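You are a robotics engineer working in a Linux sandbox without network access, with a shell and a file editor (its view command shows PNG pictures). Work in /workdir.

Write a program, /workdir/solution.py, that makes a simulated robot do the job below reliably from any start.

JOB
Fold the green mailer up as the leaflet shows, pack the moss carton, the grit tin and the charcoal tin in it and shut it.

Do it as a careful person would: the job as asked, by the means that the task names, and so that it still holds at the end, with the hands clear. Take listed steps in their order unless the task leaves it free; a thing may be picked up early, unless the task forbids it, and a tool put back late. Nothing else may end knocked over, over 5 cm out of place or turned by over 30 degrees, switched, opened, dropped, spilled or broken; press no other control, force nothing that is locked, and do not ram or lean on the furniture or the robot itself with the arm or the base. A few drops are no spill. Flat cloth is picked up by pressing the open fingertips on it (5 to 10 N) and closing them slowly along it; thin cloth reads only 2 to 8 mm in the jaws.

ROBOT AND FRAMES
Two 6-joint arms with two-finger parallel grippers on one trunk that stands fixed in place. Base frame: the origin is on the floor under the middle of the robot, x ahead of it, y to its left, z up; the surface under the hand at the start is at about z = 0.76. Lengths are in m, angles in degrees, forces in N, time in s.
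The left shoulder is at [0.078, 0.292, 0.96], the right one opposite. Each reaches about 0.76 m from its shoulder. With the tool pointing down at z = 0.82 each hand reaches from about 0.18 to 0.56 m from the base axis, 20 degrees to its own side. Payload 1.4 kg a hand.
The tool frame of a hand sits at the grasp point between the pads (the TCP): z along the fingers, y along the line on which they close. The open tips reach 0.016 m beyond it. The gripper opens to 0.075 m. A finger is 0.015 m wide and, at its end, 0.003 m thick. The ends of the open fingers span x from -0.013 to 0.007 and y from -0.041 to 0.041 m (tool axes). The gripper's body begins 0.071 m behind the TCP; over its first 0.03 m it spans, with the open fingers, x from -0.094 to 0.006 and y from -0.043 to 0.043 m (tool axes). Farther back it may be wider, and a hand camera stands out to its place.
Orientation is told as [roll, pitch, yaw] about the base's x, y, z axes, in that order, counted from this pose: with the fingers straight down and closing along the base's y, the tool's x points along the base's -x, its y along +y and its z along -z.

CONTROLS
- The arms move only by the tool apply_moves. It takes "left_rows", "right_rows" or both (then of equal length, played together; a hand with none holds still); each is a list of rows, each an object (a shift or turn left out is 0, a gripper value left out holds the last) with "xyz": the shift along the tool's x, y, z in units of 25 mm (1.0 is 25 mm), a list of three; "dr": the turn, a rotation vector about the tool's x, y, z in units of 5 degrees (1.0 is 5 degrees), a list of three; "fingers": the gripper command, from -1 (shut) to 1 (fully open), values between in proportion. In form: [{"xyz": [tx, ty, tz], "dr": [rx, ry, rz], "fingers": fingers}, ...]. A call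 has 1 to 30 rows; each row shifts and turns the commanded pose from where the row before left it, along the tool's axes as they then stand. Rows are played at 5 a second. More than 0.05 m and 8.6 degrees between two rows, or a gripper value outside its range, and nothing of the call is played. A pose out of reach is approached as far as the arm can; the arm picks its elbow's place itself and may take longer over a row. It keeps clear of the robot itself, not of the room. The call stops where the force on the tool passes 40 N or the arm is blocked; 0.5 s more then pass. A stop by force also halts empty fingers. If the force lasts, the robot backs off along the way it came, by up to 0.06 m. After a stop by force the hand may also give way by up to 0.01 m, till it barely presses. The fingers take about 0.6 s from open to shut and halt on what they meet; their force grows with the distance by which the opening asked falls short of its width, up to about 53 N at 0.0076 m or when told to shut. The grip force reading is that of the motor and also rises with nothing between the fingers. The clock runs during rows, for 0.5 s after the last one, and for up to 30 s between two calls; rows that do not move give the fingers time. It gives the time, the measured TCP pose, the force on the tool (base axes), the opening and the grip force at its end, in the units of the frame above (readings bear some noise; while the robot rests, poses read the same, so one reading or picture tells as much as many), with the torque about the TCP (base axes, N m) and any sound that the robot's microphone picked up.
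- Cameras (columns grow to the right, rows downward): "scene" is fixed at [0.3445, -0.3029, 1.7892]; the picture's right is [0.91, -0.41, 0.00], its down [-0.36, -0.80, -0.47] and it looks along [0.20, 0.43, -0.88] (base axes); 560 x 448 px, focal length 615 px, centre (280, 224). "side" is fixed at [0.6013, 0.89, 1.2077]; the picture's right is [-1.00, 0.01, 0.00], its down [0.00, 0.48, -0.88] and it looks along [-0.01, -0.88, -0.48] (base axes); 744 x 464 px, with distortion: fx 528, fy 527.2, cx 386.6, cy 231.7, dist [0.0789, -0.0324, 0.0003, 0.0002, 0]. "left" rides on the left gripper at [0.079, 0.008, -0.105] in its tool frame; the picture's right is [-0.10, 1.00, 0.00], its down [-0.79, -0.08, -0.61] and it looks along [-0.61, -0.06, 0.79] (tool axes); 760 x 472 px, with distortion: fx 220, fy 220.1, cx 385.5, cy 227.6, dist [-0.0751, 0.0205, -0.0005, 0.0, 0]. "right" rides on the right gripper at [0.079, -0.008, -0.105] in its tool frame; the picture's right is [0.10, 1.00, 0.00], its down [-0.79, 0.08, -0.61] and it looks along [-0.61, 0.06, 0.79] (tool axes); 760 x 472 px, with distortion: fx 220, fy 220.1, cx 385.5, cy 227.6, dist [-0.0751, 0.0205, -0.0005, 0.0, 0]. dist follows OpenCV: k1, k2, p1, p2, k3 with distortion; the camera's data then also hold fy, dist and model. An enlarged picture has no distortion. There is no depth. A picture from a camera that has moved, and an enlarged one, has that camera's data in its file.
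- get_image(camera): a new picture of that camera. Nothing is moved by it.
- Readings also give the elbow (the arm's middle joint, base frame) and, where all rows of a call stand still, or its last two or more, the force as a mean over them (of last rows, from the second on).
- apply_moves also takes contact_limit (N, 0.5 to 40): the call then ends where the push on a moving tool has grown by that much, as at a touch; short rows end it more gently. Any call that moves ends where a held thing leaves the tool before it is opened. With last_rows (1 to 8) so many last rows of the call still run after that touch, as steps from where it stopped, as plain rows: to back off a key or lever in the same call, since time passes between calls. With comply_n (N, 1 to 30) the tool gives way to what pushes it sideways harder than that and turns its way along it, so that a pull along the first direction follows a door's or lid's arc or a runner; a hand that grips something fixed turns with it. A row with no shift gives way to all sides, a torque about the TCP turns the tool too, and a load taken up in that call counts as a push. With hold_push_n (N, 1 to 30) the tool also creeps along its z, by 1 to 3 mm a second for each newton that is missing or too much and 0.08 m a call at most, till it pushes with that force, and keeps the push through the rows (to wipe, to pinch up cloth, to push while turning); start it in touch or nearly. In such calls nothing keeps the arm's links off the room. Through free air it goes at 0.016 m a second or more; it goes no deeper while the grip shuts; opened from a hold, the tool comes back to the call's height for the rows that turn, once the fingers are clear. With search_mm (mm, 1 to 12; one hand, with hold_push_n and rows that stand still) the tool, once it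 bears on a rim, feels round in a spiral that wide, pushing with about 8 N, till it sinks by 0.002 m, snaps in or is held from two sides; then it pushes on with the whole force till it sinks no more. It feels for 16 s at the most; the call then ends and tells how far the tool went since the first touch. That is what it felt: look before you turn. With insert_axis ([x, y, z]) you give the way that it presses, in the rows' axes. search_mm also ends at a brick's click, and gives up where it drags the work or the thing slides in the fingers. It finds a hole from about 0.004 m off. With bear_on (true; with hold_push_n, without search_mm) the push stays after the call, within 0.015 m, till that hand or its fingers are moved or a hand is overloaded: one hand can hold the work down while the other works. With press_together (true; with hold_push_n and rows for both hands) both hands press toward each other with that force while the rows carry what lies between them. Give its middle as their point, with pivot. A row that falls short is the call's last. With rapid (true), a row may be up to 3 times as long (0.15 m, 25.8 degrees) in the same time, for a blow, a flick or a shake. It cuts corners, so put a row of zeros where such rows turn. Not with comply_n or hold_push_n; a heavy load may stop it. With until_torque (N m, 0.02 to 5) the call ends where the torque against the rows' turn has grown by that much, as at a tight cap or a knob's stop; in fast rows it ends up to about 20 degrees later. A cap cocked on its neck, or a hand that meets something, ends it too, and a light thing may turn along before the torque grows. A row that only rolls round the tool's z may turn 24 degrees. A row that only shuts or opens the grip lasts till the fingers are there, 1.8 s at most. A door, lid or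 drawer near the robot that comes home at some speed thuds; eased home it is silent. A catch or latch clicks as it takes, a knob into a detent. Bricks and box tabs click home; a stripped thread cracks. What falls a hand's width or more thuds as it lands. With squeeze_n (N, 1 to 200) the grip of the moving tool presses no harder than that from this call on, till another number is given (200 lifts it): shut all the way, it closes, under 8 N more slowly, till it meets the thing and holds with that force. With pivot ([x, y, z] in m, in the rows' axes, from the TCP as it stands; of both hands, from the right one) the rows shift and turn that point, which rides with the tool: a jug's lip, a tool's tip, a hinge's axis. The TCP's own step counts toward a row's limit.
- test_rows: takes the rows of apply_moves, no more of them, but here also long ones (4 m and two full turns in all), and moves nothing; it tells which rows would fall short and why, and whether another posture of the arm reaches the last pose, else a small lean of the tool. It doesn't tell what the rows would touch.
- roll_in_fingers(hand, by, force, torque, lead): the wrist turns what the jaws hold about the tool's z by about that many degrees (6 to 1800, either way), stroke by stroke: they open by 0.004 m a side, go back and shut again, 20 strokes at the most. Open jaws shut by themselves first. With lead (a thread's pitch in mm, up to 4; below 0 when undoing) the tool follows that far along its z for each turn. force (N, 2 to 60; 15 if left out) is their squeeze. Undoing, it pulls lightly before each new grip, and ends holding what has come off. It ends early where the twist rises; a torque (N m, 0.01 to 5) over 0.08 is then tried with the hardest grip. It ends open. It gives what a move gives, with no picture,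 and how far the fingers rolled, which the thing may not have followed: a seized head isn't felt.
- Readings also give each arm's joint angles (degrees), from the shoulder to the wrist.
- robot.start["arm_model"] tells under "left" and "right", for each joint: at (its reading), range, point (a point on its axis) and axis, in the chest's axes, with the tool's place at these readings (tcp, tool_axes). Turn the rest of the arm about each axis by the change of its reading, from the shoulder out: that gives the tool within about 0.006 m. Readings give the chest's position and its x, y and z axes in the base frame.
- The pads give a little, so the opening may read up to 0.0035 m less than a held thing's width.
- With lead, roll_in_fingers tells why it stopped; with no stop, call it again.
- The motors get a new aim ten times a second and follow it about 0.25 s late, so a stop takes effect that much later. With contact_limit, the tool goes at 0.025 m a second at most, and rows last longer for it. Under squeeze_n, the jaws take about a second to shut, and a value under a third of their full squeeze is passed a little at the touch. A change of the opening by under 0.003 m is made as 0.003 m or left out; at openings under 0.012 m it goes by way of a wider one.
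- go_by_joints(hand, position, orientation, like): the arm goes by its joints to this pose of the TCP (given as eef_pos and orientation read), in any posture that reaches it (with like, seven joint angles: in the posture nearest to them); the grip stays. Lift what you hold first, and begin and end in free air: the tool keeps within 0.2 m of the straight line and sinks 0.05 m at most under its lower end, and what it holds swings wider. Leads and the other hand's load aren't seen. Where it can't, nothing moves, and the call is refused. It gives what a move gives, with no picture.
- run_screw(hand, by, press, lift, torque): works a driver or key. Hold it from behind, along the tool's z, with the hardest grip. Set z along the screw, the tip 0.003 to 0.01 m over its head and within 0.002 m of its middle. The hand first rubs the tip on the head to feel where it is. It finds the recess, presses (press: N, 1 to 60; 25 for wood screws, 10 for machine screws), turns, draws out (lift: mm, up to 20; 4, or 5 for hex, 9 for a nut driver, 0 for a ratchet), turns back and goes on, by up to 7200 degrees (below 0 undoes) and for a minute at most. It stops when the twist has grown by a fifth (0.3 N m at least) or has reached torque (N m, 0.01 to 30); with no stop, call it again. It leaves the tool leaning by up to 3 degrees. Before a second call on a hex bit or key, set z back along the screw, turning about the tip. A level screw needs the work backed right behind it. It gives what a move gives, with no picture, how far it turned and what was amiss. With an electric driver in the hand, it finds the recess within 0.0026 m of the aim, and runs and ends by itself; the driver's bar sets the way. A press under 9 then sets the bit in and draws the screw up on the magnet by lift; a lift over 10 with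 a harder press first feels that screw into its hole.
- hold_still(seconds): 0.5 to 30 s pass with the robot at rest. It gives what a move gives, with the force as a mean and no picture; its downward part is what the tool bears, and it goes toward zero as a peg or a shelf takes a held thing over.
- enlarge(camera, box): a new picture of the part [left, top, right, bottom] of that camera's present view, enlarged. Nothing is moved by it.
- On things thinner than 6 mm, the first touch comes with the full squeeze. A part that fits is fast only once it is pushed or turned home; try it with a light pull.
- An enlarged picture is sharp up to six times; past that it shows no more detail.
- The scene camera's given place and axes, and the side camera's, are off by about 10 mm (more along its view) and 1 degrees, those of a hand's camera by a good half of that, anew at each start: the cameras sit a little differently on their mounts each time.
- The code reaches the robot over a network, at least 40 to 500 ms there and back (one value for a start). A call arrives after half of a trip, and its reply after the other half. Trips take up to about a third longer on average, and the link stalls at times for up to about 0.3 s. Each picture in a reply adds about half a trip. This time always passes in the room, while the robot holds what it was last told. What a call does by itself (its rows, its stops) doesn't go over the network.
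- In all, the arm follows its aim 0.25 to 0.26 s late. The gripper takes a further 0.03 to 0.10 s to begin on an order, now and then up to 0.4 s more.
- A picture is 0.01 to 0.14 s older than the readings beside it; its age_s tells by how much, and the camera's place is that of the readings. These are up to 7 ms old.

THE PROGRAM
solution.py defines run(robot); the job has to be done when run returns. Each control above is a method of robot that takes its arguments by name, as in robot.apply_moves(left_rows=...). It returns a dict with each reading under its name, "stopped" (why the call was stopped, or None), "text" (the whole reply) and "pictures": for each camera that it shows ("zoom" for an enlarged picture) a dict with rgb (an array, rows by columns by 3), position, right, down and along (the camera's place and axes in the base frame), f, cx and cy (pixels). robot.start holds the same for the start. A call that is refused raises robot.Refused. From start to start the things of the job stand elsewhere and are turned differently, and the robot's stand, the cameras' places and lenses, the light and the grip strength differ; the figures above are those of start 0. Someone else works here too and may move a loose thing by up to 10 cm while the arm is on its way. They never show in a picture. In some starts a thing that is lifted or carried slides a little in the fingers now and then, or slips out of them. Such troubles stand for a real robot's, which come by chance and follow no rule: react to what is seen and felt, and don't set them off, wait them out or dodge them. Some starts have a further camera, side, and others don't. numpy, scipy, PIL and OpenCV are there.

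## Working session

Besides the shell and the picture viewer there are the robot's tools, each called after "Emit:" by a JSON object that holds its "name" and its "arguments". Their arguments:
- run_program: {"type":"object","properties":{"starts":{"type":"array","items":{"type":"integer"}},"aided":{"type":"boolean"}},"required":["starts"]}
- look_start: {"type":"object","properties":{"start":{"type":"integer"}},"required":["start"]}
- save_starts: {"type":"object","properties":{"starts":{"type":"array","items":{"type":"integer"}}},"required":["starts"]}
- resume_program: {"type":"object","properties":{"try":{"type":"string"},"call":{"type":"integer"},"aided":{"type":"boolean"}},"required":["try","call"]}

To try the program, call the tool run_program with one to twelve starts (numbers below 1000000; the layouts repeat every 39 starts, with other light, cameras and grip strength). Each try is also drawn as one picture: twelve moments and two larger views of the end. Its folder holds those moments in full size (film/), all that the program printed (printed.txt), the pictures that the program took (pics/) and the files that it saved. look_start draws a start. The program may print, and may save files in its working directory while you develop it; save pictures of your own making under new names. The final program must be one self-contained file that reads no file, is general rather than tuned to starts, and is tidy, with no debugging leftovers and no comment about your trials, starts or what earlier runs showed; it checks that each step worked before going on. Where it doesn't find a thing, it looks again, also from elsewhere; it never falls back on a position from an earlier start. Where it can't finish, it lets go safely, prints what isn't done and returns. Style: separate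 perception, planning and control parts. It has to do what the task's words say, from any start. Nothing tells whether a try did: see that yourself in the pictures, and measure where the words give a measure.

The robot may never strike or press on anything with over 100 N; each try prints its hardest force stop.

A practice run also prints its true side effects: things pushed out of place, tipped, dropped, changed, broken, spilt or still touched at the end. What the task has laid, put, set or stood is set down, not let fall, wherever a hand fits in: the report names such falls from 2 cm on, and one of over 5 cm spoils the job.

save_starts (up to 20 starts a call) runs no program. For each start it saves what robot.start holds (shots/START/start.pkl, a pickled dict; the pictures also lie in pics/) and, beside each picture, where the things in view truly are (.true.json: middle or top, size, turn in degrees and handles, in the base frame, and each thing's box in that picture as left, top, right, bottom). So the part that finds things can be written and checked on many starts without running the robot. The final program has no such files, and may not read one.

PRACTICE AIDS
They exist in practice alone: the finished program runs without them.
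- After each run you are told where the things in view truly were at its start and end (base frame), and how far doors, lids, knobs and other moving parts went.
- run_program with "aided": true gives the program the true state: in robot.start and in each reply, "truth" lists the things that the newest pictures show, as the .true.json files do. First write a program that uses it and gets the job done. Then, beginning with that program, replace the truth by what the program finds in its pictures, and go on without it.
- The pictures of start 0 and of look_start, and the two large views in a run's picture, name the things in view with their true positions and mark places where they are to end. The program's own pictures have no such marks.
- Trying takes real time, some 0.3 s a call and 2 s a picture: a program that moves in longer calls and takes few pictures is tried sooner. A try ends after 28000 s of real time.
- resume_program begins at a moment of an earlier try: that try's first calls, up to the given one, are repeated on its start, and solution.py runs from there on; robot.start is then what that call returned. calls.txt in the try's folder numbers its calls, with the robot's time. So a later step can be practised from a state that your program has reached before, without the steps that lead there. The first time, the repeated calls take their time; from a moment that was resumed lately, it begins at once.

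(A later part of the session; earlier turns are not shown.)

```bash
cd /workdir; wc -l src/*.py; cat mk; cat src/e_job.py
```

```text
   360 src/a_geo.py
   317 src/b_per.py
   199 src/b_per2.py
   124 src/b_per3.py
   770 src/c_plan.py
   202 src/d_ctl.py
   284 src/d_work.py
   512 src/e_job.py
  2768 total
#!/usr/bin/env python3
# ./mk final | ./mk "goal to stop before"|end LIMIT_S [run-prefix call] [-q]
import sys,glob,base64,zlib,os
a=[x for x in sys.argv[1:] if x!='-q']; s=''.join(open(f).read() for f in sorted(glob.glob('src/*.py')))
if a[0]!='final':
    ck=''
    if len(a)>2:
        f=glob.glob(f'runs/{a[2]}*/ck_{a[3]}.pkl')[0]; ck=base64.b64encode(zlib.compress(open(f,'rb').read())).decode(); print(f)
    peek=[] if '-q' in sys.argv else ['latch','roll_over','bend_tuck','curl_wing','shut']
    s+=f'\nLAST={a[0]!r}\nLIMIT={a[1]}\nPEEK={peek}\nCKPT=True\nCHECK={ck!r}\n'+open('dev.py').read()+(open('exp.py').read() if os.path.exists('exp.py') else '')
compile(s,'solution.py','exec'); open('solution.py','w').write(s)


# ======================================================================================
# The job
# ======================================================================================

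Step = collections.namedtuple('Step', 'goal measure wanted needed action')


class Job(Worker):
    """The leaflet's steps, each with the measure that tells whether it has been done."""

    TRIES = 8

    def __init__(self, robot):
        super().__init__(robot)
        self.surveyed = self.goods_known = self.closed = False
        self.station, self.variant, self.furthest = None, 0, 0

    def steps(self):
        do = functools.partial

        def fold(goal, name, wanted, needed, action):
            return Step(goal, lambda: self.mailer.angles[name], wanted, needed, action)

        def side(hand):
            return [fold(f'raise the {hand} side wall', f'{hand} outer', 25, 15, do(self.raise_side, hand)),
                    Step(f'lock the {hand} inner wall', lambda: hand in self.latched, 1, 1, do(self.lock_side, hand))]

        return [
            Step('find the mailer and the goods', lambda: self.surveyed, 1, 1, self.take_stock),
            fold('raise the front wall', 'front', 62, 54, self.raise_front),
            Step('set the mailer where both hands reach it', self.at_station, 1, 1, self.set_out),
            fold('lift the lid', 'back', 15, 10, self.lift_back),
            fold('raise the back wall', 'back', 55, 43, self.swing_back),
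            fold('stand the front wall upright', 'front', 81, 62, self.overbend),
            *(fold(f'turn the {name} in', name, 78, 45, do(self.turn_ear, name))
              for name in (f'{hand} {end} ear' for hand in SIDE for end in ('back', 'front'))),
            *side('right'), *side('left'),
            Step('find the goods', lambda: self.goods_known, 1, 1, self.check_goods),
            *(Step(f'pack the {name}', do(self.stowed, name), 2, 1, do(self.pack, name)) for name in GOODS),
            fold('bend the tuck flap', 'tuck', 40, 25, self.bend_tuck),
            *(fold(f'bend the {hand} wing', f'{hand} wing', 84, 76, do(self.curl_wing, hand))
              for hand in ('right', 'left', 'right')),
            Step('shut the lid', lambda: self.closed, 1, 1, self.shut)]

    def work(self):
        """Always do the first step that is not done; one that is nearly done is tried twice at most."""
        steps, tries = self.steps(), collections.Counter()
        while not self.closed:
            index = next(index for index, step in enumerate(steps) if step.measure() < (
                step.wanted if index >= self.furthest and tries[index] < 2 else step.needed))
            self.furthest = max(self.furthest, index)
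            if tries[index] >= self.TRIES:
                raise Trouble(f'could not {steps[index].goal}')
            tries[index] += self.attempt(steps[index])

    def attempt(self, step):
        """Do a step, and tidy up if it goes wrong. Returns for how much of a try that counts."""
        try:
            step.action()
            return 1
        except Trouble as trouble:
            print(f'While trying to {step.goal}: {trouble}.')
            if isinstance(trouble, NoWay) and self.station is not None:
                self.station, self.variant = None, self.variant + 1
            self.goods_known &= len(self.room.contents) == len(GOODS) and 'pack' not in step.goal
            with contextlib.suppress(Trouble):
                self.recover() if self.surveyed else self.withdraw()
            return 0.4 if isinstance(trouble, Moved) else 1

    def undone(self):
        return [step.goal for step in self.steps() if step.measure() < step.needed]

    # The blank

    def take_stock(self):
        if not self.hands.cameras:
            self.survey()
        self.look()
        self.find_goods()
        self.surveyed = True

    def lay_out(self):
        """Slide the blank to where a finger gets at its front edge."""
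        shift = self.room.prying_place(self.mailer)
        goal = self.mailer.pose[:3, 3] + shift
        for _ in range(3):
            if norm(shift) < 0.012:
                break
            self.perform(first_of(lambda hand: self.options(hand, [drag_ways(self.mailer, shift)], ANY_POSTURE), SIDE)[0])
            shift = goal - self.mailer.pose[:3, 3]
        self.release()

    def floor_holds(self, hand, later, spots, force):
        variants = [press_ways(self.mailer, (u, SIDE[hand] * v), force, later) for u, v in spots]
        return self.options(hand, variants, ANY_POSTURE, alone=True)

    def edge_options(self, hand, build, pitches, alone=False):
        return self.finger_options(hand, lambda finger: [build(self.mailer, SIDE[hand] * v, finger) for v in (28, 50)],
                                   pitches, around(0, 20, 5), alone)

    def lever(self, hands):
        """Bend the flat front wall up so far that a finger gets under it."""
        stroke = first_of(lambda peak, hand: self.edge_options(
            hand, functools.partial(lever_ways, peak=peak), either(2.5)), (32, 27), hands)[0]
        self.approach(stroke)
        self.hands.follow(stroke.part(0, 4))
        self.hands.grip(stroke.hand, 0, 7, squeeze_n=12)
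        if self.hands.width(stroke.hand) < 0.055:
            raise Trouble('the finger has slid over the edge of the front wall')
        self.hands.follow(stroke.part(4, 10), rest=4, squeeze_n=8)
        self.hands.follow(stroke.part(10), squeeze_n=200)
        self.mailer = stroke.ways[-1].mailer
        self.look('front')

    def wedge_team(self, force, hand):
        works = self.edge_options(hand, wedge_ways, around(22, 3, 3), alone=True)
        spots = itertools.product((12, 24), (0, 20, 45))
        return self.planner.team(self.floor_holds(OTHER[hand], [self.mailer.folded({'front': 135})], spots, force), works)

    def raise_front(self):
        self.release()
        if self.mailer.angles['front'] < 15:
            self.lay_out()
        hands = ['left', 'right'][::1 if yaw_of(self.mailer.pose) < 25 else -1]
        for least in (8, 5):
            if self.mailer.angles['front'] < least:
                self.lever(hands)
        if self.mailer.angles['front'] < 4:
            raise Trouble('the front wall has sprung back flat')
        self.release()
        hold, work = first_of(self.wedge_team, (22, 17, 13, 10), hands)
        self.press_on('floor', hold)
        self.look()
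        self.perform(work.moved(self.mailer.pose @ inverse(work.ways[0].mailer.pose)), 'front')

    def wall_grips(self, hand, angles=(), moves=(), spots=(30, 55), slant=25):
        """Strokes that grip the front wall, turn it to angles, and make moves with the mailer."""
        variants = [front_grip_ways(self.mailer, SIDE[hand] * v, angles) for v in spots]
        return self.options(hand, [carrying(ways, moves) for ways in variants],
                            postures(self.mailer.pose, either(0), around(-SIDE[hand] * slant, 30, 5), either(-90, 90)))

    def at_station(self):
        return self.station is not None and (self.hold is not None or self.mailer.distance(self.station) < 0.06)

    def set_out(self):
        """Take the mailer by its front wall and slide it to a good place."""
        self.release()
        station = self.room.work_place(self.mailer, 0 if self.latched else 12, self.variant)
        if self.mailer.angles['back'] < 15:
            station = max((self.room.work_place(self.mailer, yaw, self.variant) for yaw in (12, 17, 7)), key=self.lift_room)
        for _ in range(2):
            if self.mailer.distance(station) > 0.015:
                moves = slide(self.mailer.pose, station)
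                self.grip('carry', first_of(lambda hand: self.wall_grips(hand, moves=moves), ('right', 'left'))[0], len(moves))
                self.let_go()
                self.look()
        self.station = station

    # Back wall, front wall and ears

    def lift_options(self, flat, slant):
        """Strokes that slip a finger under the lid's corner; the flatter it lies, the less it drags the blank."""
        tipped = flat.moved(rolled(flat, 'left', 11, 130) @ flat.pose)
        slip = [lid_way(flat, 0, 0, out, 248).but(mailer=tipped) for out in (42, -4)]
        choices = postures(flat.pose, around(15, 20, 5), around(-slant, 4, 4), around(5, 15, 5))
        return self.options('left', [slip + lift_ways(flat)], choices, alone=True)

    def lift_room(self, station):
        """How well the lid can be lifted with the mailer at a station."""
        with contextlib.suppress(NoWay):
            return round(self.lift_options(self.mailer.level.moved(station), 62)[0].score / 0.004)
        return -np.inf

    def lift_back(self):
        """Tip the blank so that the left hand gets astride the lid, then lift the lid against a held floor."""
        self.release()
        flat, roll = self.mailer.level, rolled(self.mailer, 'left', 11, 130)
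        works = first_of(self.lift_options, [flat], (62, 58, 54))
        spots = ((20, 20), (20, 45), (-10, 20), (20, 65), (-10, 65), (-25, 65))
        press, work = self.planner.team(self.floor_holds('right', [flat.folded({'back': 84})], spots, 15), works)
        self.grip('front', self.planner.team(self.wall_grips('right', moves=[roll]), [work.part(0, 2)])[0])
        self.approach(work)
        self.tilt(roll)
        self.hands.follow(work.part(0, 2))
        self.tilt()
        self.let_go()
        self.mailer = flat
        self.go('right', press.poses[0], 0)
        self.hands.follow(press.part(1, 4))
        self.hold = Hold('floor', press, press.ways[3])
        self.look()
        self.worked.update(['back', 'lid'])
        self.hands.run(work.along(*lift_ways(flat.moved(self.mailer.pose))))
        self.mailer = self.mailer.folded({'back': 30})
        self.look('back')

    def side_holds(self):
        """Strokes that press the right side wall on the table, clear of the front and back walls as they swing."""
        later = [self.mailer.folded({name: angle}) for name, angle in (
            ('back', 100), ('back', 135), ('front', 110), ('front', 140), ('front', 165))]
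        variants = [press_ways(self.mailer, (u, -v), 16, later, 0.06) for u in (-15, 5) for v in (150, 180)]
        return self.options('right', variants, postures(
            self.mailer.pose, around(10, 30, 15), around(30, 20), around(0, 90, 30)), alone=True)

    def hold_side(self):
        if not self.holds('side', 'right'):
            if self.hold is not None:
                self.let_go() if self.holds('floor', 'right') else self.release()
            self.press_on('side', self.side_holds()[0])
            self.look()

    def swing_back(self):
        self.hold_side()
        choices = postures(self.mailer.pose, around(15, 30), around(-54, 12, 4), around(0, 30))
        work = first_of(lambda peak: self.options('left', [swing_ways(self.mailer, peak)], choices), (134, 128, 122))[0]
        self.perform(work, 'back')

    def overbend(self):
        self.hold_side()
        variants = [fold_ways(self.mailer, 'front', (-110, v), 162, sag=0.012, dwell=12) for v in (25, -25)]
        self.perform(self.options('left', variants, ANY_POSTURE)[0], 'front', 'left front ear', 'right front ear')

    def hold_upright(self, hand):
        """Grip the front wall, hold it upright and press the mailer on the table by it."""
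        if not self.holds('upright', hand):
            self.release()
            moves = [rolled(self.mailer, 'right', 13, 110)] if hand == 'left' else []
            self.grip('upright', self.wall_grips(hand, (89,), moves, (45, 30), 32)[0], 1)
            self.bear_down()
            self.look()

    def turn_ear(self, name):
        hand = name.split()[0]
        self.hold_upright(OTHER[hand])
        choices = postures(self.mailer.pose, around(18, 30, 6), around(-SIDE[hand] * 32, 18, 6), around(SIDE[hand] * 65, 48, 12))
        work = first_of(lambda peak: self.options(hand, [ear_ways(self.mailer, name, peak)], choices), (158, 150, 142))[0]
        self.perform(work, name, *['back'] * ('back' in name))

    # Side walls

    def hold_right_wall(self):
        """Grip the finished right wall, and slide the mailer by it to where the left hand has room."""
        if not self.holds('wall', 'right'):
            self.release()
            station = self.room.work_place(self.mailer, 0, self.variant)
            moves = slide(self.mailer.pose, station)
            moves.append(moves[-1] @ rolled(self.mailer, 'left', 13, 95))
            variants = [side_grip_ways(self.mailer, 'right', u) for u in (0, -10, 10, 20)]
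            grips = self.options('right', [carrying(ways, moves) for ways in variants],
                                 postures(self.mailer.pose, around(45, 15, 5), either(0), either(0)))
            self.grip('wall', grips[0], len(moves) - 1)
            self.station = station
            self.look()

    def raise_side(self, hand):
        """Tip the mailer so that a hand gets under its side, and swing the outer wall up."""
        if hand == 'right':
            self.hold_upright('left')
            self.turn_wall('front', -5)
        else:
            self.hold_right_wall()
        roll = rolled(self.mailer, hand, 13, 110 if hand == 'right' else 95)
        lifted = self.mailer.moved(roll @ self.mailer.pose)
        work = self.options(hand, [heave_ways(self.mailer, lifted, hand, u) for u in (0, -10, 10)], postures(
            self.mailer.pose, around(10, 30), around(-SIDE[hand] * 50, 10, 5), around(0, 30, 15)))[0]
        self.approach(work)
        self.tilt(roll)
        self.hands.follow(work.part(0, 2))
        self.tilt()
        self.bear_down()
        self.worked.update(side_parts(hand))
        self.hands.follow(work.part(2))
        self.mailer = self.mailer.folded({f'{hand} outer': 40})
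        if hand == 'right':
            self.turn_wall('front', 5)
            self.bear_down()
        self.look(f'{hand} outer', f'{hand} top')

    def hold_back_ear(self):
        """Stand the back wall up by its left ear, so that the right inner wall passes the ears."""
        choices = postures(self.mailer.pose, around(40, 15, 5), either(0), either(0))
        self.grip('ear', self.options('left', [ear_grip_ways(self.mailer, 'left')], choices)[0], 2)
        self.bear_down(8)
        self.look()
        if abs(self.mailer.angles['back'] - NEARLY_UPRIGHT) > 2:
            self.turn_wall('back', np.clip(NEARLY_UPRIGHT - self.mailer.angles['back'], -4, 2))
            self.bear_down(8)

    def lock_side(self, hand):
        if not self.hands.clicks:
            self.roll_over(hand)
        if not self.hands.clicks:
            raise Trouble('the tabs have not clicked into their slots')
        self.latched.add(hand)
        self.hands.clicks = 0
        self.mailer = self.mailer.folded(dict.fromkeys(side_parts(hand), 90) | {'front': 89, 'back': 90})
        self.release()

    def roll_over(self, hand):
        if hand == 'left':
            self.hold_right_wall()
            self.bear_down()
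        elif self.mailer.angles['right top'] + self.mailer.angles['right inner'] < 90:
            self.hold_upright('left')
        else:
            self.release()
            self.hold_back_ear()
        ears = {f'{hand} {end} ear': 90 for end in ('front', 'back')}
        work = self.options(hand, [roll_over_ways(self.mailer.folded(ears), hand)],
                            postures(self.mailer.pose, either(44), either(0), either(0)))[0]
        self.approach(work)
        self.hands.follow(work.part(0, 8))
        self.mailer = self.mailer.folded(ears | {f'{hand} outer': 88, f'{hand} top': 65, f'{hand} inner': 35})
        if self.holds('upright', 'left'):
            self.let_go()
            self.look()
            self.hold_back_ear()
        else:
            self.look()
        work = work.along(*roll_over_ways(self.mailer, hand))
        self.hands.run(work.part(8, -1))
        self.latch(work.part(-1))

    def latch(self, pinch):
        """Pinch a rolled wall and press on it with the palm till both tabs click, and leave it."""
        hands, hand, way = self.hands, pinch.hand, pinch.ways[0].but(push=0 * Z)
        low = way.but(place=carry(pinch.poses[0], PALM) + 0.001 * Z, point=PALM, speed=0.06)
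        deeper = [above(way, -angle / 2000, swing=turn(self.mailer.along(Y), angle)) for angle in (14, 10, 6, 0)]
        deep = next((deep for deep in deeper if hands.reaches(pinch.along(deep))), way)
        hands.follow(pinch, rest=4)
        for attempt, (squeeze, force) in enumerate(((6, 20), (4, 23), (6, 22), (9, 24))):
            if attempt == 2:
                hands.follow(pinch.along(low.but(opening=0.034), low.but(opening=0.034, push=-14 * Z)), rest=4)
            for lower in (deep, deep.but(push=-4 * Z)):
                if hands.width(hand) > 0.0115 and hands.reaches(pinch.along(lower)):
                    hands.follow(pinch.along(way.but(opening=0.04), lower.but(opening=0.04), lower), rest=4)
            if not 0.007 < hands.width(hand) < 0.0115:
                break
            with contextlib.suppress(Bump):
                hands.follow(pinch.along(*palm_ways(low, force)), rest=0, squeeze_n=squeeze)
            if hands.clicks >= 2:
                break
            if self.holds('ear', 'left'):
                self.turn_wall('back', (-3, 0, 4, 0)[attempt])
                self.bear_down(8)
            hands.follow(pinch.along(low), rest=4, squeeze_n=200)
        hands.follow(pinch.along(low.but(opening=0.016), way.but(opening=0.03)), squeeze_n=200)
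        hands.follow(pinch.along(above(way, 0.07, opening=0.03, speed=0.08)))

    # Packing

    def check_goods(self):
        self.release()
        self.find_goods()
        self.goods_known = True

    def stowed(self, name):
        """2 if a good is in its berth, 1 if it is elsewhere in the mailer, else 0."""
        return 1 + in_berth(name, self.room.contents[name]) if name in self.room.contents else 0

    def grasps(self, hand, variants):
        """The best stroke for each tilt of the tool against a good."""
        other = self.hands.balls(OTHER[hand])
        strokes = ranked([stroke for ways in variants for stroke in self.planner.strokes(hand, ways, GRASPS, other)])
        return {stroke.rotation.tobytes(): stroke for stroke in strokes[::-1]}

    def picks(self, hand, name, pose, build=pick_ways):
        return self.grasps(hand, [build(self.mailer, name, pose @ frame(turn(Z, spin)))
                                  for spin in range(0, 360, 20 if name in ROUND else 180)])

    def plan_packing(self, hand, name):
        """Strokes that pick a good up and stow it, or else set it down where it can be picked up so."""
        headings = -SIDE[hand] * np.arange(25, 56, 5) if name in ROUND else [0]
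        stows = self.grasps(hand, [stow_ways(self.mailer, name, heading) for heading in headings])
        picks = first_of(lambda roll: self.picks(hand, name, self.room.poses(self.mailer)[name],
                                                 functools.partial(pick_ways, roll=roll)), (0, 7, -7, 14, -14))
        with contextlib.suppress(NoWay):
            return *matching(picks, stows), True
        for spot in itertools.islice(self.room.free_spots(name, self.mailer), 40):
            with contextlib.suppress(NoWay):
                matching(self.picks(hand, name, spot), stows)
                return *matching(picks, self.picks(hand, name, spot, set_down_ways)), False
        raise NoWay(f'the {name} is out of reach')

    def pack(self, name):
        self.release()
        pick, put, stowing = first_of(lambda hand: self.plan_packing(hand, name), ('right', 'left'))
        pick = self.pick_up(name, pick)
        try:
            self.hands.follow(pick.part(2).but(opening=0))
            self.put_down(name, put, stowing)
        except Trouble:
            if self.hands.laden and self.hands.width(pick.hand) > 0.03:
                self.put_down(name, pick.along(*put_ways(*[pick.ways[1].but(opening=GOODS[name][1])] * 2, 0.05)), False)
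            raise
        finally:
            self.hands.laden = False
        self.check_goods()

    def pick_up(self, name, pick):
        """Look at a good from just above it and grip it. Returns the stroke as it was corrected."""
        hand, planned = pick.hand, self.room.poses(self.mailer)[name]
        self.go(hand, pick.poses[0], pick.ways[0].opening, rest=2)
        pose, sureness = locate_good([self.hands.view(hand)], name, planned, self.room, self.mailer)
        shift = (pose - planned)[:3, 3]
        if sureness < 0.15 or norm(shift) > 0.016 or abs(wrap(yaw_of(pose) - yaw_of(planned), 180)) > 15:
            raise Moved(f'the {name} has been moved')
        pick = pick.moved(frame(place=shift))
        self.hands.follow(pick.part(0, 2))
        self.hands.grip(hand, 0, 7, squeeze_n=20)
        if abs(self.hands.width(hand) - GOODS[name][1]) > 0.008:
            raise Trouble(f'the fingers have missed the {name}')
        self.hands.laden = True
        self.room.note(name, None, self.mailer)
        return pick

    def put_down(self, name, put, stowing):
        hand = put.hand
        for _ in range(3):
            self.go(hand, put.poses[0], 0, load=0.03)
            planned = self.mailer.pose
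            if stowing:
                self.look()
                put = put.moved(self.mailer.pose @ inverse(planned))
            if self.mailer.distance(planned) < 0.009:
                break
        if self.hands.width(hand) < 0.03:
            raise Trouble(f'the {name} has slipped out of the fingers')
        self.hands.follow(put.part(0, 3).but(opening=0))
        self.hands.run(put.part(3, 5).but(opening=0))
        self.hands.laden = False
        self.hands.grip(hand, put.ways[5].opening, 3, squeeze_n=200)
        self.room.note(name, frame(put.ways[4].swing, put.ways[4].place - GRASP_HEIGHT), self.mailer)
        self.hands.follow(put.part(6))

    # Closing

    def hold_rim(self, hand, works):
        """Press the mailer down by its front wall, clear of the other hand's work; returns the best stroke for that."""
        if self.holds('rim', hand):
            with contextlib.suppress(NoWay):
                return works()[0]
        self.release()
        grips = self.wall_grips(hand, spots=(20, 10, 30, 42), slant=35)
        self.grip('rim', self.planner.team(grips, works(alone=True))[0])
        self.bear_down()
        self.look()
        return works()[0]

    def tuck_options(self, alone=False):
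        variants = [twist_ways(self.mailer, v, give, peak)
                    for give, peak in ((18, 110), (22, 108), (22, 102)) for v in (-40, -10)]
        choices = postures(self.mailer.pose, either(0), around(30, 30, 5), either(-90, 90))
        return self.options('right', variants, choices, alone)

    def wing_options(self, hand, alone=False):
        return self.finger_options(hand, lambda finger: [curl_ways(self.mailer, hand, finger, 156)],
                                   around(0, 10), around(-SIDE[hand] * 68, 16, 4), alone)

    def bend_tuck(self):
        work = self.hold_rim('left', self.tuck_options)
        self.approach(work)
        self.hands.follow(work.part(0, 2))
        self.hands.grip('right', 0)
        if self.hands.width('right') < 0.0008:
            raise Trouble('the fingers have missed the tuck flap')
        self.worked.update(['tuck', 'lid'])
        self.hands.follow(work.part(2, 9), rest=6)
        self.hands.follow(work.part(9, 11))
        self.hands.grip('right', work.ways[-1].opening, 3)
        self.hands.follow(work.part(12))
        self.mailer = work.ways[-1].mailer
        self.look('lid', 'tuck')

    def curl_wing(self, hand):
        work = self.hold_rim(OTHER[hand], functools.partial(self.wing_options, hand))
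        self.approach(work)
        self.worked.add(f'{hand} wing')
        self.hands.run(work, 0.018)
        self.mailer = work.ways[-1].mailer
        self.look(f'{hand} wing')

    def shut(self):
        """Press the lid home. Touch tells whether it got there, and sight whether it has stayed down."""
        self.release()
        work = first_of(lambda hand: self.finger_options(
            hand, lambda finger: [shut_ways(self.mailer, finger, SIDE[hand] * v) for v in (10, 35)],
            either(0), around(-SIDE[hand] * 20, 20, 5)), ('right', 'left'))[0]
        self.approach(work)
        self.hands.run(work.part(0, -4), 0.022)
        self.hands.follow(work.part(-4, -2), rest=7)
        pressed = work.ways[-3]
        gap = (self.hands.tip(work.hand, pressed.point) - pressed.place)[2]
        self.hands.follow(work.part(-2))
        self.mailer = pressed.mailer
        self.withdraw()
        self.look('lid', 'tuck')
        if self.mailer.angles['lid'] > 70:
            self.closed = gap < 0.01
            self.mailer = pressed.mailer.moved(self.mailer.pose).folded({'lid': np.clip(93 - 800 * gap, 70, 90)})


def run(robot):
    job = Job(robot)
    try:
        job.work()
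    except Trouble as trouble:
        print(f'Giving up: {trouble}. Not done: {"; ".join(job.undone())}.')
    with contextlib.suppress(Trouble):
        job.release()
```

```bash
cd /workdir; sed -n 1,420p src/c_plan.py
```

```text
# ======================================================================================
# Planning
# ======================================================================================

class Block:
    """A box that the arms keep a distance from."""

    def __init__(self, low, high, distance, pose=np.eye(4)):
        self.low, self.high, self.distance, self.pose = np.array(low), np.array(high), distance, pose

    def gaps(self, points):
        local = (points - self.pose[:3, 3]) @ self.pose[:3, :3]
        beyond = np.maximum(self.low - local, local - self.high)
        return norm(np.maximum(beyond, 0)) + np.minimum(beyond.max(-1), 0) - self.distance


BEAM = Block([-0.2, -0.43, 0.83], [0.185, 0.43, 0.893], 0.008)
WORK_PLACES = [(0, 0, 0), (-12, 0, 0), (12, 0.02, 0), (0, 0, 0.05), (0, -0.03, 0)]  # turn and shift


class Room:
    """The table's edges, the tray and the goods, and the blocks that stand for what is around them."""

    def __init__(self, front, left):
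        self.front, self.left, self.tray = front, left, None
        self.goods, self.contents = {}, {}  # poses outside the mailer, and poses in its frame
        self.table = Block([front - 0.02, -2, 0], [2, 2, TABLE], 0)
        self.around = [BEAM, Block([-1, left + 0.01, 0], [2, 2, 0.93], 0.008),
                       Block([-1, -2, 0], [2, left - TABLE_WIDTH - 0.02, 0.9], 0.008),
                       Block([0, -2, -1], [2, 2, 0.32], 0, frame(turn(Y, 28), [front + 0.505, 0, TABLE]))]

    @property
    def on_tray(self):
        return [] if self.tray is None else [Block([*-TRAY, 0], [*TRAY, 0.01], 0.001, self.tray)]

    def note(self, name, pose, mailer):
        """Keep a good's pose; None if it is in a hand."""
        self.goods.pop(name, None)
        self.contents.pop(name, None)
        if pose is not None and PANELS['floor'].outside(carry(inverse(mailer.pose), pose[:3, 3])) < -0.012:
            self.contents[name] = inverse(mailer.pose) @ pose
        elif pose is not None:
            self.goods[name] = pose

    def poses(self, mailer):
        return self.goods | {name: mailer.pose @ pose for name, pose in self.contents.items()}

    def blocks(self, poses):
        """The blocks that stand for goods, by name."""
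        return {name: Block(np.multiply(GOODS[name], [-0.5, -0.5, 0]), np.multiply(GOODS[name], [0.5, 0.5, 1]),
                            0.002, pose) for name, pose in poses.items()}

    def grid(self, cell, margin=0.005):
        """Places along x and along y that cover the table up to the leaflet."""
        return (np.arange(self.front + margin, self.front + 0.51 - margin, cell),
                np.arange(self.left - TABLE_WIDTH + margin, self.left - margin, cell))

    def settled(self, pose, mailer):
        """A good's pose at the height of what it stands on: the mailer's floor, the tray or the table."""
        place, height = pose[:3, 3], 0
        if PANELS['floor'].outside(carry(inverse(mailer.pose), place)) < 0:
            height = CARD
        elif self.tray is None or (abs(carry(inverse(self.tray), place)[:2]) < TRAY).all():
            height = TRAY_FLOOR
        return frame(pose[:3, :3], [*place[:2], TABLE + height])

    def free_spots(self, name, mailer):
        """Poses in which a good can stand on the tray or on the bare table, the nearest first."""
        start = self.poses(mailer)[name]
        others = [block for other, block in self.blocks(self.goods).items() if other != name]
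        places = sorted(itertools.product(*self.grid(0.05)), key=lambda place: norm(place - start[:2, 3]))
        for place, yaw in itertools.product([start[:2, 3], *places], (20, -10, 50, -40, 80, -70)):
            pose = self.settled(on_table(*place, yaw), mailer)
            outline = footprint(name, pose)
            rim = (abs(carry(inverse(self.tray), outline)[:, :2]) - TRAY).max(1)
            if ((rim.max() < -0.01 or rim.min() > 0.025) and place[0] > max(self.front + 0.08, 0.33)
                    and place[1] > self.left - TABLE_WIDTH + 0.07
                    and norm(EDGES.placed(mailer, Z)[0] - pose[:3, 3]).min() > 0.1
                    and all(block.gaps(outline).min() > 0.012 for block in others)):
                yield pose

    def clearance(self, mailer):
        """The least room between the mailer and the tray or the goods."""
        outline = EDGES.placed(mailer, Z)[0]
        blocks = [*self.on_tray, *self.blocks(self.goods).values()]
        return min((block.gaps(outline).min() for block in blocks), default=1)

    def prying_place(self, blank):
        """The shift to the nearest place for the blank at which its front edge is on the table or well over its brink."""
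        def flaw(shift):
            moved = blank.moved(frame(place=shift) @ blank.pose)
            near, far = sorted(moved.at(-120.7, v)[0] for v in (-45, 45))
            on_brink = min(self.front + 0.014 - near, max(far + 0.008 - self.front, self.front - 0.045 - near))
            reach = EDGES.placed(moved, Z)[0].max(0)
            spare = min(self.clearance(moved), self.front + 0.525 - reach[0], self.left + 0.01 - reach[1])
            return (norm(shift) + 20 * (max(0.287 - near, on_brink, 0) + max(0.004 - spare, 0))
                    + 4 * max(moved.pose[0, 3] - 0.42, 0) + 2 * max(moved.pose[1, 3] - 0.24, 0))

        return min((mm(x, y, 0) for x in range(-100, 170, 10) for y in range(-60, 100, 15)), key=flaw)

    def work_place(self, mailer, yaw, variant):
        """A pose that suits both hands: close to the tray and well on the table."""
        turned, ahead, aside = WORK_PLACES[variant % len(WORK_PLACES)]
        ys = np.arange(0.4, min(self.left - 0.485, 0.02), -0.005)
        xs = np.clip(np.interp(ys, [0.12, 0.2], [0.41, 0.38]) + ahead, self.front + 0.075, self.front + 0.22 + ahead / 2)
        poses = [on_table(x, y + aside, yaw + turned) for x, y in zip(xs, ys)]
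        clear = [self.clearance(mailer.moved(frame(place=-aside * Y) @ pose))
                 > np.interp(pose[1, 3], [0.17, 0.25], [0.036, 0.02]) for pose in poses]
        return poses[max(np.argmin(clear + [False]) - 1, 0)]


def lean(pitch, roll, spin):
    """A tool orientation that points forward by pitch and to the left by roll."""
    return turn(Y, -np.asarray(pitch)) @ turn(X, roll) @ turn(Z, spin) @ Arm.DOWN


def around(best, reach, step=10):
    """Values near a preferred one, each with its cost."""
    return [(best + k * step, (k * step / 30) ** 2) for k in range(-(reach // step), reach // step + 1)]


def either(*values):
    return [(value, 0) for value in values]


def postures(pose, pitches, rolls, spins):
    """Tool orientations in a frame and their costs, from choices of pitch, roll and spin."""
    choices = np.array(list(itertools.product(pitches, rolls, spins)))
    return pose[:3, :3] @ lean(*choices[..., 0].T), choices[..., 1].sum(1)


def any_posture():
    """Tool orientations that lean any way, and their costs."""
    choices = [(tilt, heading, spin) for tilt in (0, 15, 30, 40, 50, 60)
               for heading in range(0, 360, {0: 360, 15: 45}.get(tilt, 20)) for spin in range(-150, 151, 30)]
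    tilt, heading, spin = np.array(choices, float).T
    return turn(Z, heading) @ lean(tilt, 0, spin - heading), (tilt / 45) ** 2 + (spin / 150) ** 2


ANY_POSTURE = any_posture()


class Way:
    """A waypoint of the fingers, and the mailer as it stands when they are there.

    push is the force to exert; touch names the panels that the fingers may meet; facing is the
    direction in which the place lies from the shut tips; swing turns the tool with its work;
    point is the part of the tool that is meant; checks is how often its arrival there is measured
    and corrected, and dwell how long it then stays.
    """

    def __init__(self, place, mailer, opening=0., push=np.zeros(3), touch=(), facing=np.zeros(3),
                 swing=np.eye(3), spin=0., point=TIP, speed=0.08, checks=0, dwell=0.):
        self.place, self.mailer, self.opening, self.push = place, mailer, opening, push
        self.touch, self.facing, self.swing, self.point = touch, facing, swing, point
        self.spin, self.speed, self.checks, self.dwell = spin, speed, checks, dwell

    def but(self, **changes):
        return Way(**vars(self) | changes)

    def poses(self, rotations):
        rotations = self.swing @ rotations @ turn(Z, -self.spin)
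        bulk = abs(self.facing @ rotations) @ mm(6, 2.5, 0)
        return frame(rotations, self.place - bulk[..., None] * self.facing - rotations @ self.point)


class Stroke:
    """Waypoints of one hand with the tool orientation that was chosen for them."""

    def __init__(self, hand, ways, rotation, margin=0., cost=0.):
        self.hand, self.ways, self.rotation, self.margin, self.cost = hand, ways, rotation, margin, cost
        self.score = min(margin, 0.008) - 0.002 * cost
        self.poses = np.array([way.poses(rotation) for way in ways])

    def part(self, start, end=None):
        return Stroke(self.hand, self.ways[start:end], self.rotation, self.margin, self.cost)

    def but(self, **changes):
        return Stroke(self.hand, [way.but(**changes) for way in self.ways], self.rotation, self.margin, self.cost)

    def along(self, *ways):
        """Other waypoints for the same hand in the same orientation."""
        return Stroke(self.hand, list(ways), self.rotation)

    def moved(self, move):
        return self.along(*(way.but(place=carry(move, way.place), swing=move[:3, :3] @ way.swing,
                                    mailer=way.mailer.moved(move @ way.mailer.pose)) for way in self.ways))


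def ranked(strokes):
    if not strokes:
        raise NoWay('no hand gets at the place')
    return sorted(strokes, key=lambda stroke: -stroke.score)


def first_of(plan, *choices):
    """The result of planning for the first combination of choices that allows it."""
    for choice in itertools.product(*choices):
        with contextlib.suppress(NoWay):
            return plan(*choice)
    raise NoWay('no hand gets at the place')


def matching(picks, puts):
    """The best pair of strokes that hold a good in the same way."""
    pairs = [(pick, puts[grasp]) for grasp, pick in picks.items() if grasp in puts]
    if not pairs:
        raise NoWay('no grasp suits both places')
    return max(pairs, key=lambda pair: pair[0].score + pair[1].score)


def sphere_gaps(centres, radii, others, other_radii):
    """The least gap from each of several sets of spheres to another set."""
    squares = (centres ** 2).sum(-1)[..., None] + (others ** 2).sum(-1) - 2 * centres @ others.T
    return (np.sqrt(np.maximum(squares, 0)) - radii[:, None] - other_radii).min((-1, -2))


class Planner:
    """Chooses orientations and paths that are within reach and clear of everything."""

    APART = 0.028
    LAG = 0.115  # how far the motors' aim may lie from the tool before the arm counts as blocked
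    TOLERANCE = np.array([[0.003], [0.009]])

    def __init__(self, arms, room):
        self.arms, self.room = arms, room
        self.random = np.random.default_rng(0)
        depth = TIP[2] - gripper_balls(0)[:, 2]
        self.keep = np.full(len(arms['left'].balls(Arm.DRAWN_AT, 0)[1]), 0.015)
        self.keep[:GRIPPER] = np.minimum(0.08 * depth - 0.001, 0.008)

    def margins(self, hand, joints, opening, mailer, other, touch=(), keep=None):
        """How much more room than needed the arm has at several postures: from the rest, from the card."""
        centres, radii = self.arms[hand].balls(joints, opening)
        needed = radii + (self.keep if keep is None else keep)
        gaps = np.min([block.gaps(centres) for block in self.room.around], 0)
        near = np.min([block.gaps(centres) for block in [self.room.table] + self.room.on_tray], 0)
        first = FINGERS if 'table' in touch else 0
        gaps[:, first:] = np.minimum(gaps, near)[:, first:]
        for name, block in self.room.blocks(self.room.poses(mailer)).items():
            first = FINGERS if name in touch else 0
            gaps[:, first:] = np.minimum(gaps[:, first:], block.gaps(centres[:, first:]))
        card = np.full(len(joints), np.inf)
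        for name, pose in mailer.frames.items():
            part = slice(FINGERS if name in touch else 0, -8)
            local = (centres[:, part] - pose[:3, 3]) @ pose[:3, :3]
            gap = np.hypot(np.maximum(PANELS[name].outside(local), 0), local[..., 2]) - CARD / 2
            card = np.minimum(card, (gap - needed[part]).min(1))
        itself = (norm(centres[:, -12:] - centres[:, GRIPPER - 1, None]) - radii[-12:]).min(1) - 0.04
        least = np.minimum((gaps - needed).min(1), itself)
        if other is not None:
            least = np.minimum(least, sphere_gaps(centres, radii, *other) - self.APART)
        return np.array([least, card])

    def swept(self, stroke):
        """The spheres that an arm fills in the course of a stroke."""
        arm = self.arms[stroke.hand]
        parts = [arm.balls(arm.joints_at(pose), way.opening) for pose, way in zip(stroke.poses, stroke.ways)]
        return tuple(np.concatenate(part) for part in zip(*parts))

    def strokes(self, hand, ways, choices, other=None):
        """All orientations in which a hand can follow waypoints, the best one first."""
        arm, (rotations, costs) = self.arms[hand], choices
        margins = np.full((2, len(costs)), np.inf)
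        for way in ways:
            poses = way.poses(rotations)
            leeway = np.minimum(arm.leeway(arm.motor_aim(poses, way.push, way.point)), arm.leeway(arm.joints_at(poses)))
            spare = self.LAG - arm.lag(poses, way.push, way.point)
            margins[0] = np.min([margins[0], leeway / 1000 - 0.005, spare / 3], 0)
        for way in [ways[-1], *ways[:-1]]:
            alive = (margins > -self.TOLERANCE).all(0)
            if alive.any():
                joints = arm.joints_at(way.poses(rotations[alive]))
                margins[:, alive] = np.minimum(margins[:, alive], self.margins(
                    hand, joints, way.opening, way.mailer, other, way.touch))
        alive, margins = (margins > -self.TOLERANCE).all(0), margins.min(0)
        best = np.argsort(0.002 * costs - np.minimum(margins, 0.008))
        best = best[alive[best]][:60]
        return [Stroke(hand, ways, rotations[i], margins[i], costs[i]) for i in best]

    def team(self, holds, *tasks):
        """The best stroke to hold with, and for each task the best stroke that is clear of it."""
        def thinned(strokes, count):
            return [(s, self.swept(Stroke(s.hand, s.ways[::-2], s.rotation) if len(s.ways) > 5 else s))
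                    for s in strokes[:count // 2] + strokes[count // 2::max(1, 2 * len(strokes) // count)]]

        tasks = [thinned(strokes, 24) for strokes in tasks]
        best, best_score = None, -np.inf
        for hold, held in thinned(holds, 60):
            if hold.score + sum(task[0][0].score for task in tasks) <= best_score:
                break
            team, score = [hold], hold.score
            for task in tasks:
                pick, pick_score = None, -np.inf
                for work, balls in task:
                    if work.score > pick_score:
                        spare = sphere_gaps(*balls, *held) - self.APART
                        if spare > 0 and work.score + min(spare - 0.015, 0) / 2 > pick_score:
                            pick, pick_score = work, work.score + min(spare - 0.015, 0) / 2
                team, score = team + [pick], score + pick_score
            if score > best_score:
                best, best_score = team, score
        if best is None:
            raise NoWay('the hands would be in the way of each other')
        return best

    def path(self, hand, start, goal, opening, mailer, other, load=0.):
        """Closely spaced joint angles that lead from one posture to another, or None."""
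        arm = self.arms[hand]
        ends = np.array([start, goal])
        poses = arm.base @ arm.forward(ends)
        keep = np.maximum(self.keep + 0.008, 0.014)
        keep[:2] += load
        allowed = np.minimum(self.margins(hand, ends, opening, mailer, other, keep=keep), 0)[:, None] - 0.002

        def clear(joints):
            tips = carry(arm.base @ arm.forward(joints), TIP)
            away = norm(tips[:, None] - carry(poses, TIP))
            bound = np.maximum(allowed + 0.15 * away, np.minimum(allowed + 0.4 * away, -0.013)).min(2)
            return (self.margins(hand, joints, opening, mailer, other, keep=keep) >= np.minimum(bound, 0)).all(0)

        def travel(joints, others):
            return norm(arm.balls(joints, 0)[0][..., ::9, :] - arm.balls(others, 0)[0][..., ::9, :]).max(-1)

        def leg(a, b, spacing):
            return np.linspace(a, b, int(travel(a, b) / spacing) + 2)

        if clear(leg(start, goal, 0.008)).all():
            return leg(start, goal, 0.02)
        for count, scatter in ((40, 1), (120, 1.5), (240, 2.5)):
            nodes = self.stopovers(arm, ends, poses, count, scatter)
            nodes = np.vstack([ends, nodes[clear(nodes)]])
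            marks = arm.balls(nodes, 0)[0][:, ::9]
            lengths = norm(marks[:, None] - marks).max(-1) + 0.03
            checked = set()
            for _ in range(6 * count):
                before = dijkstra(lengths, indices=1, return_predecessors=True)[1]
                if before[0] < 0:
                    break
                route = [0]
                while route[-1] != 1:
                    route.append(before[route[-1]])
                for i, j in zip(route, route[1:]):
                    if (i, j) not in checked and not clear(leg(nodes[i], nodes[j], 0.008)).all():
                        lengths[i, j] = lengths[j, i] = np.inf
                        break
                    checked.add((i, j))
                else:
                    return np.vstack([leg(nodes[i], nodes[j], 0.02) for i, j in zip(route, route[1:])])
        return None

    def survey_poses(self, hand, blank, seat, other, count=6):
        """Poses like those of the work, as unlike as can be, from which a hand sees the blank."""
        arm, draw = self.arms[hand], lambda low, high: self.random.uniform(low, high, 600)
        rotations = lean(draw(-15, 40), -arm.side * draw(-10, 55), draw(-100, 100))
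        tips = np.c_[draw(0.32, 0.55), blank.pose[1, 3] + draw(-0.14, 0.14), TABLE + draw(0.07, 0.15)]
        poses = frame(rotations, tips - rotations @ TIP)
        poses = poses[arm.leeway(arm.solve(poses)) > 10]
        poses = poses[self.margins(hand, arm.solve(poses), WIDE, blank, other).min(0) > 0.03]
        rays = unit(carry(inverse(poses @ seat)[:, None], carry(blank.pose, EDGES.points[EDGES.cut][::6])))
        seen = ((abs(rays[..., 0]) < 1.5 * rays[..., 2]) & (abs(rays[..., 1]) < 0.95 * rays[..., 2])).mean(1)
        poses = poses[np.argsort(-seen)[:max(count, len(poses) // 2)]]
        joints = arm.solve(poses) * [1.5, 1, 1, 1, 1, 0.5]
        chosen = [0]
        while len(chosen) < count:
            chosen.append(norm(joints[:, None] - joints[chosen]).min(1).argmax())
        return poses[sorted(chosen, key=lambda i: joints[i, 5])]

    def stopovers(self, arm, ends, poses, count, scatter):
        """Postures to pass through: drawn back from either end, or raised between them."""
        drawn = [frame(place=distance * way) @ pose for pose in poses
                 for way in (Z, -pose[:3, 2], unit(Z - pose[:3, 2]), unit(Z - X), unit(Z + arm.side * Y))
                 for distance in (0.03, 0.06, 0.1, 0.16, 0.22)]
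        shares = np.clip(self.random.uniform(-0.3, 1.3, (count, 1)), 0, 1)
        joints = ends[0] + shares * (ends[1] - ends[0])
        joints[:, 3:] += self.random.normal(0, 10 * scatter, (count, 3))
        shifts = self.random.normal([-0.02, 0.03 * arm.side, 0.08], 0.04 * scatter, (count, 3))
        nodes = arm.joints_at(np.vstack([drawn, frame(place=shifts) @ arm.base @ arm.forward(joints)]))
        return nodes[arm.leeway(nodes) > 3]


CREASE = 0.9  # N m that one metre of fresh crease takes before it gives
HOLD = 0.032
GENTLE = 0.022  # m/s at which a tip may meet the table
NEARLY_UPRIGHT = 87  # a wall that leans inward is in the way of the side walls' tops
STAGES = 4  # waypoints of a slide


def springs_to(peak):
    """The angle at which a crease comes to rest after it was bent to another."""
    return 0.62 * peak - 9


def resistance(name, radius, start, angle):
    """The force, at a distance from a crease that rests at one angle, that holds it at another."""
    share = np.clip((angle - start) / max(20, 1.5 * start), 0, 1 - max(angle, 0) / 400)
    return share * CREASE * np.ptp(PANELS[name].outline @ PANELS[name].axis) / radius


def above(way, rise, **changes):
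    return way.but(place=way.place + rise * Z, **changes)


def press_ways(mailer, spot, force, later=(), height=0.025):
    """Come down on a flat panel and press on it, clear of the mailer's later states too."""
    place, touch = mailer.at(*spot, 3), ['floor', 'left outer', 'right outer', 'table']
    landed = Way(place, mailer.level, 0, -2 * Z, touch, -Z, speed=GENTLE)
    return [Way(place + height * Z, mailer.level), above(landed, 0.005, push=0 * Z, speed=0.06), landed,
            *(landed.but(mailer=state.level, push=-force * Z, speed=0.06) for state in (mailer, *later))]


def drag_ways(mailer, shift):
    """Press on the flat blank and slide it along, against its friction on the table."""
    ways = press_ways(mailer, (0, 0), 10)
    start, moved = ways[-1], mailer.moved(frame(place=shift) @ mailer.pose)
    pull = start.but(push=start.push + 5 * unit(shift), speed=0.08)
    end = start.but(place=start.place + shift, mailer=moved, speed=0.08)
    return [*ways, pull, end.but(push=pull.push, checks=3), end, Way(end.place + 0.02 * Z, moved)]
```

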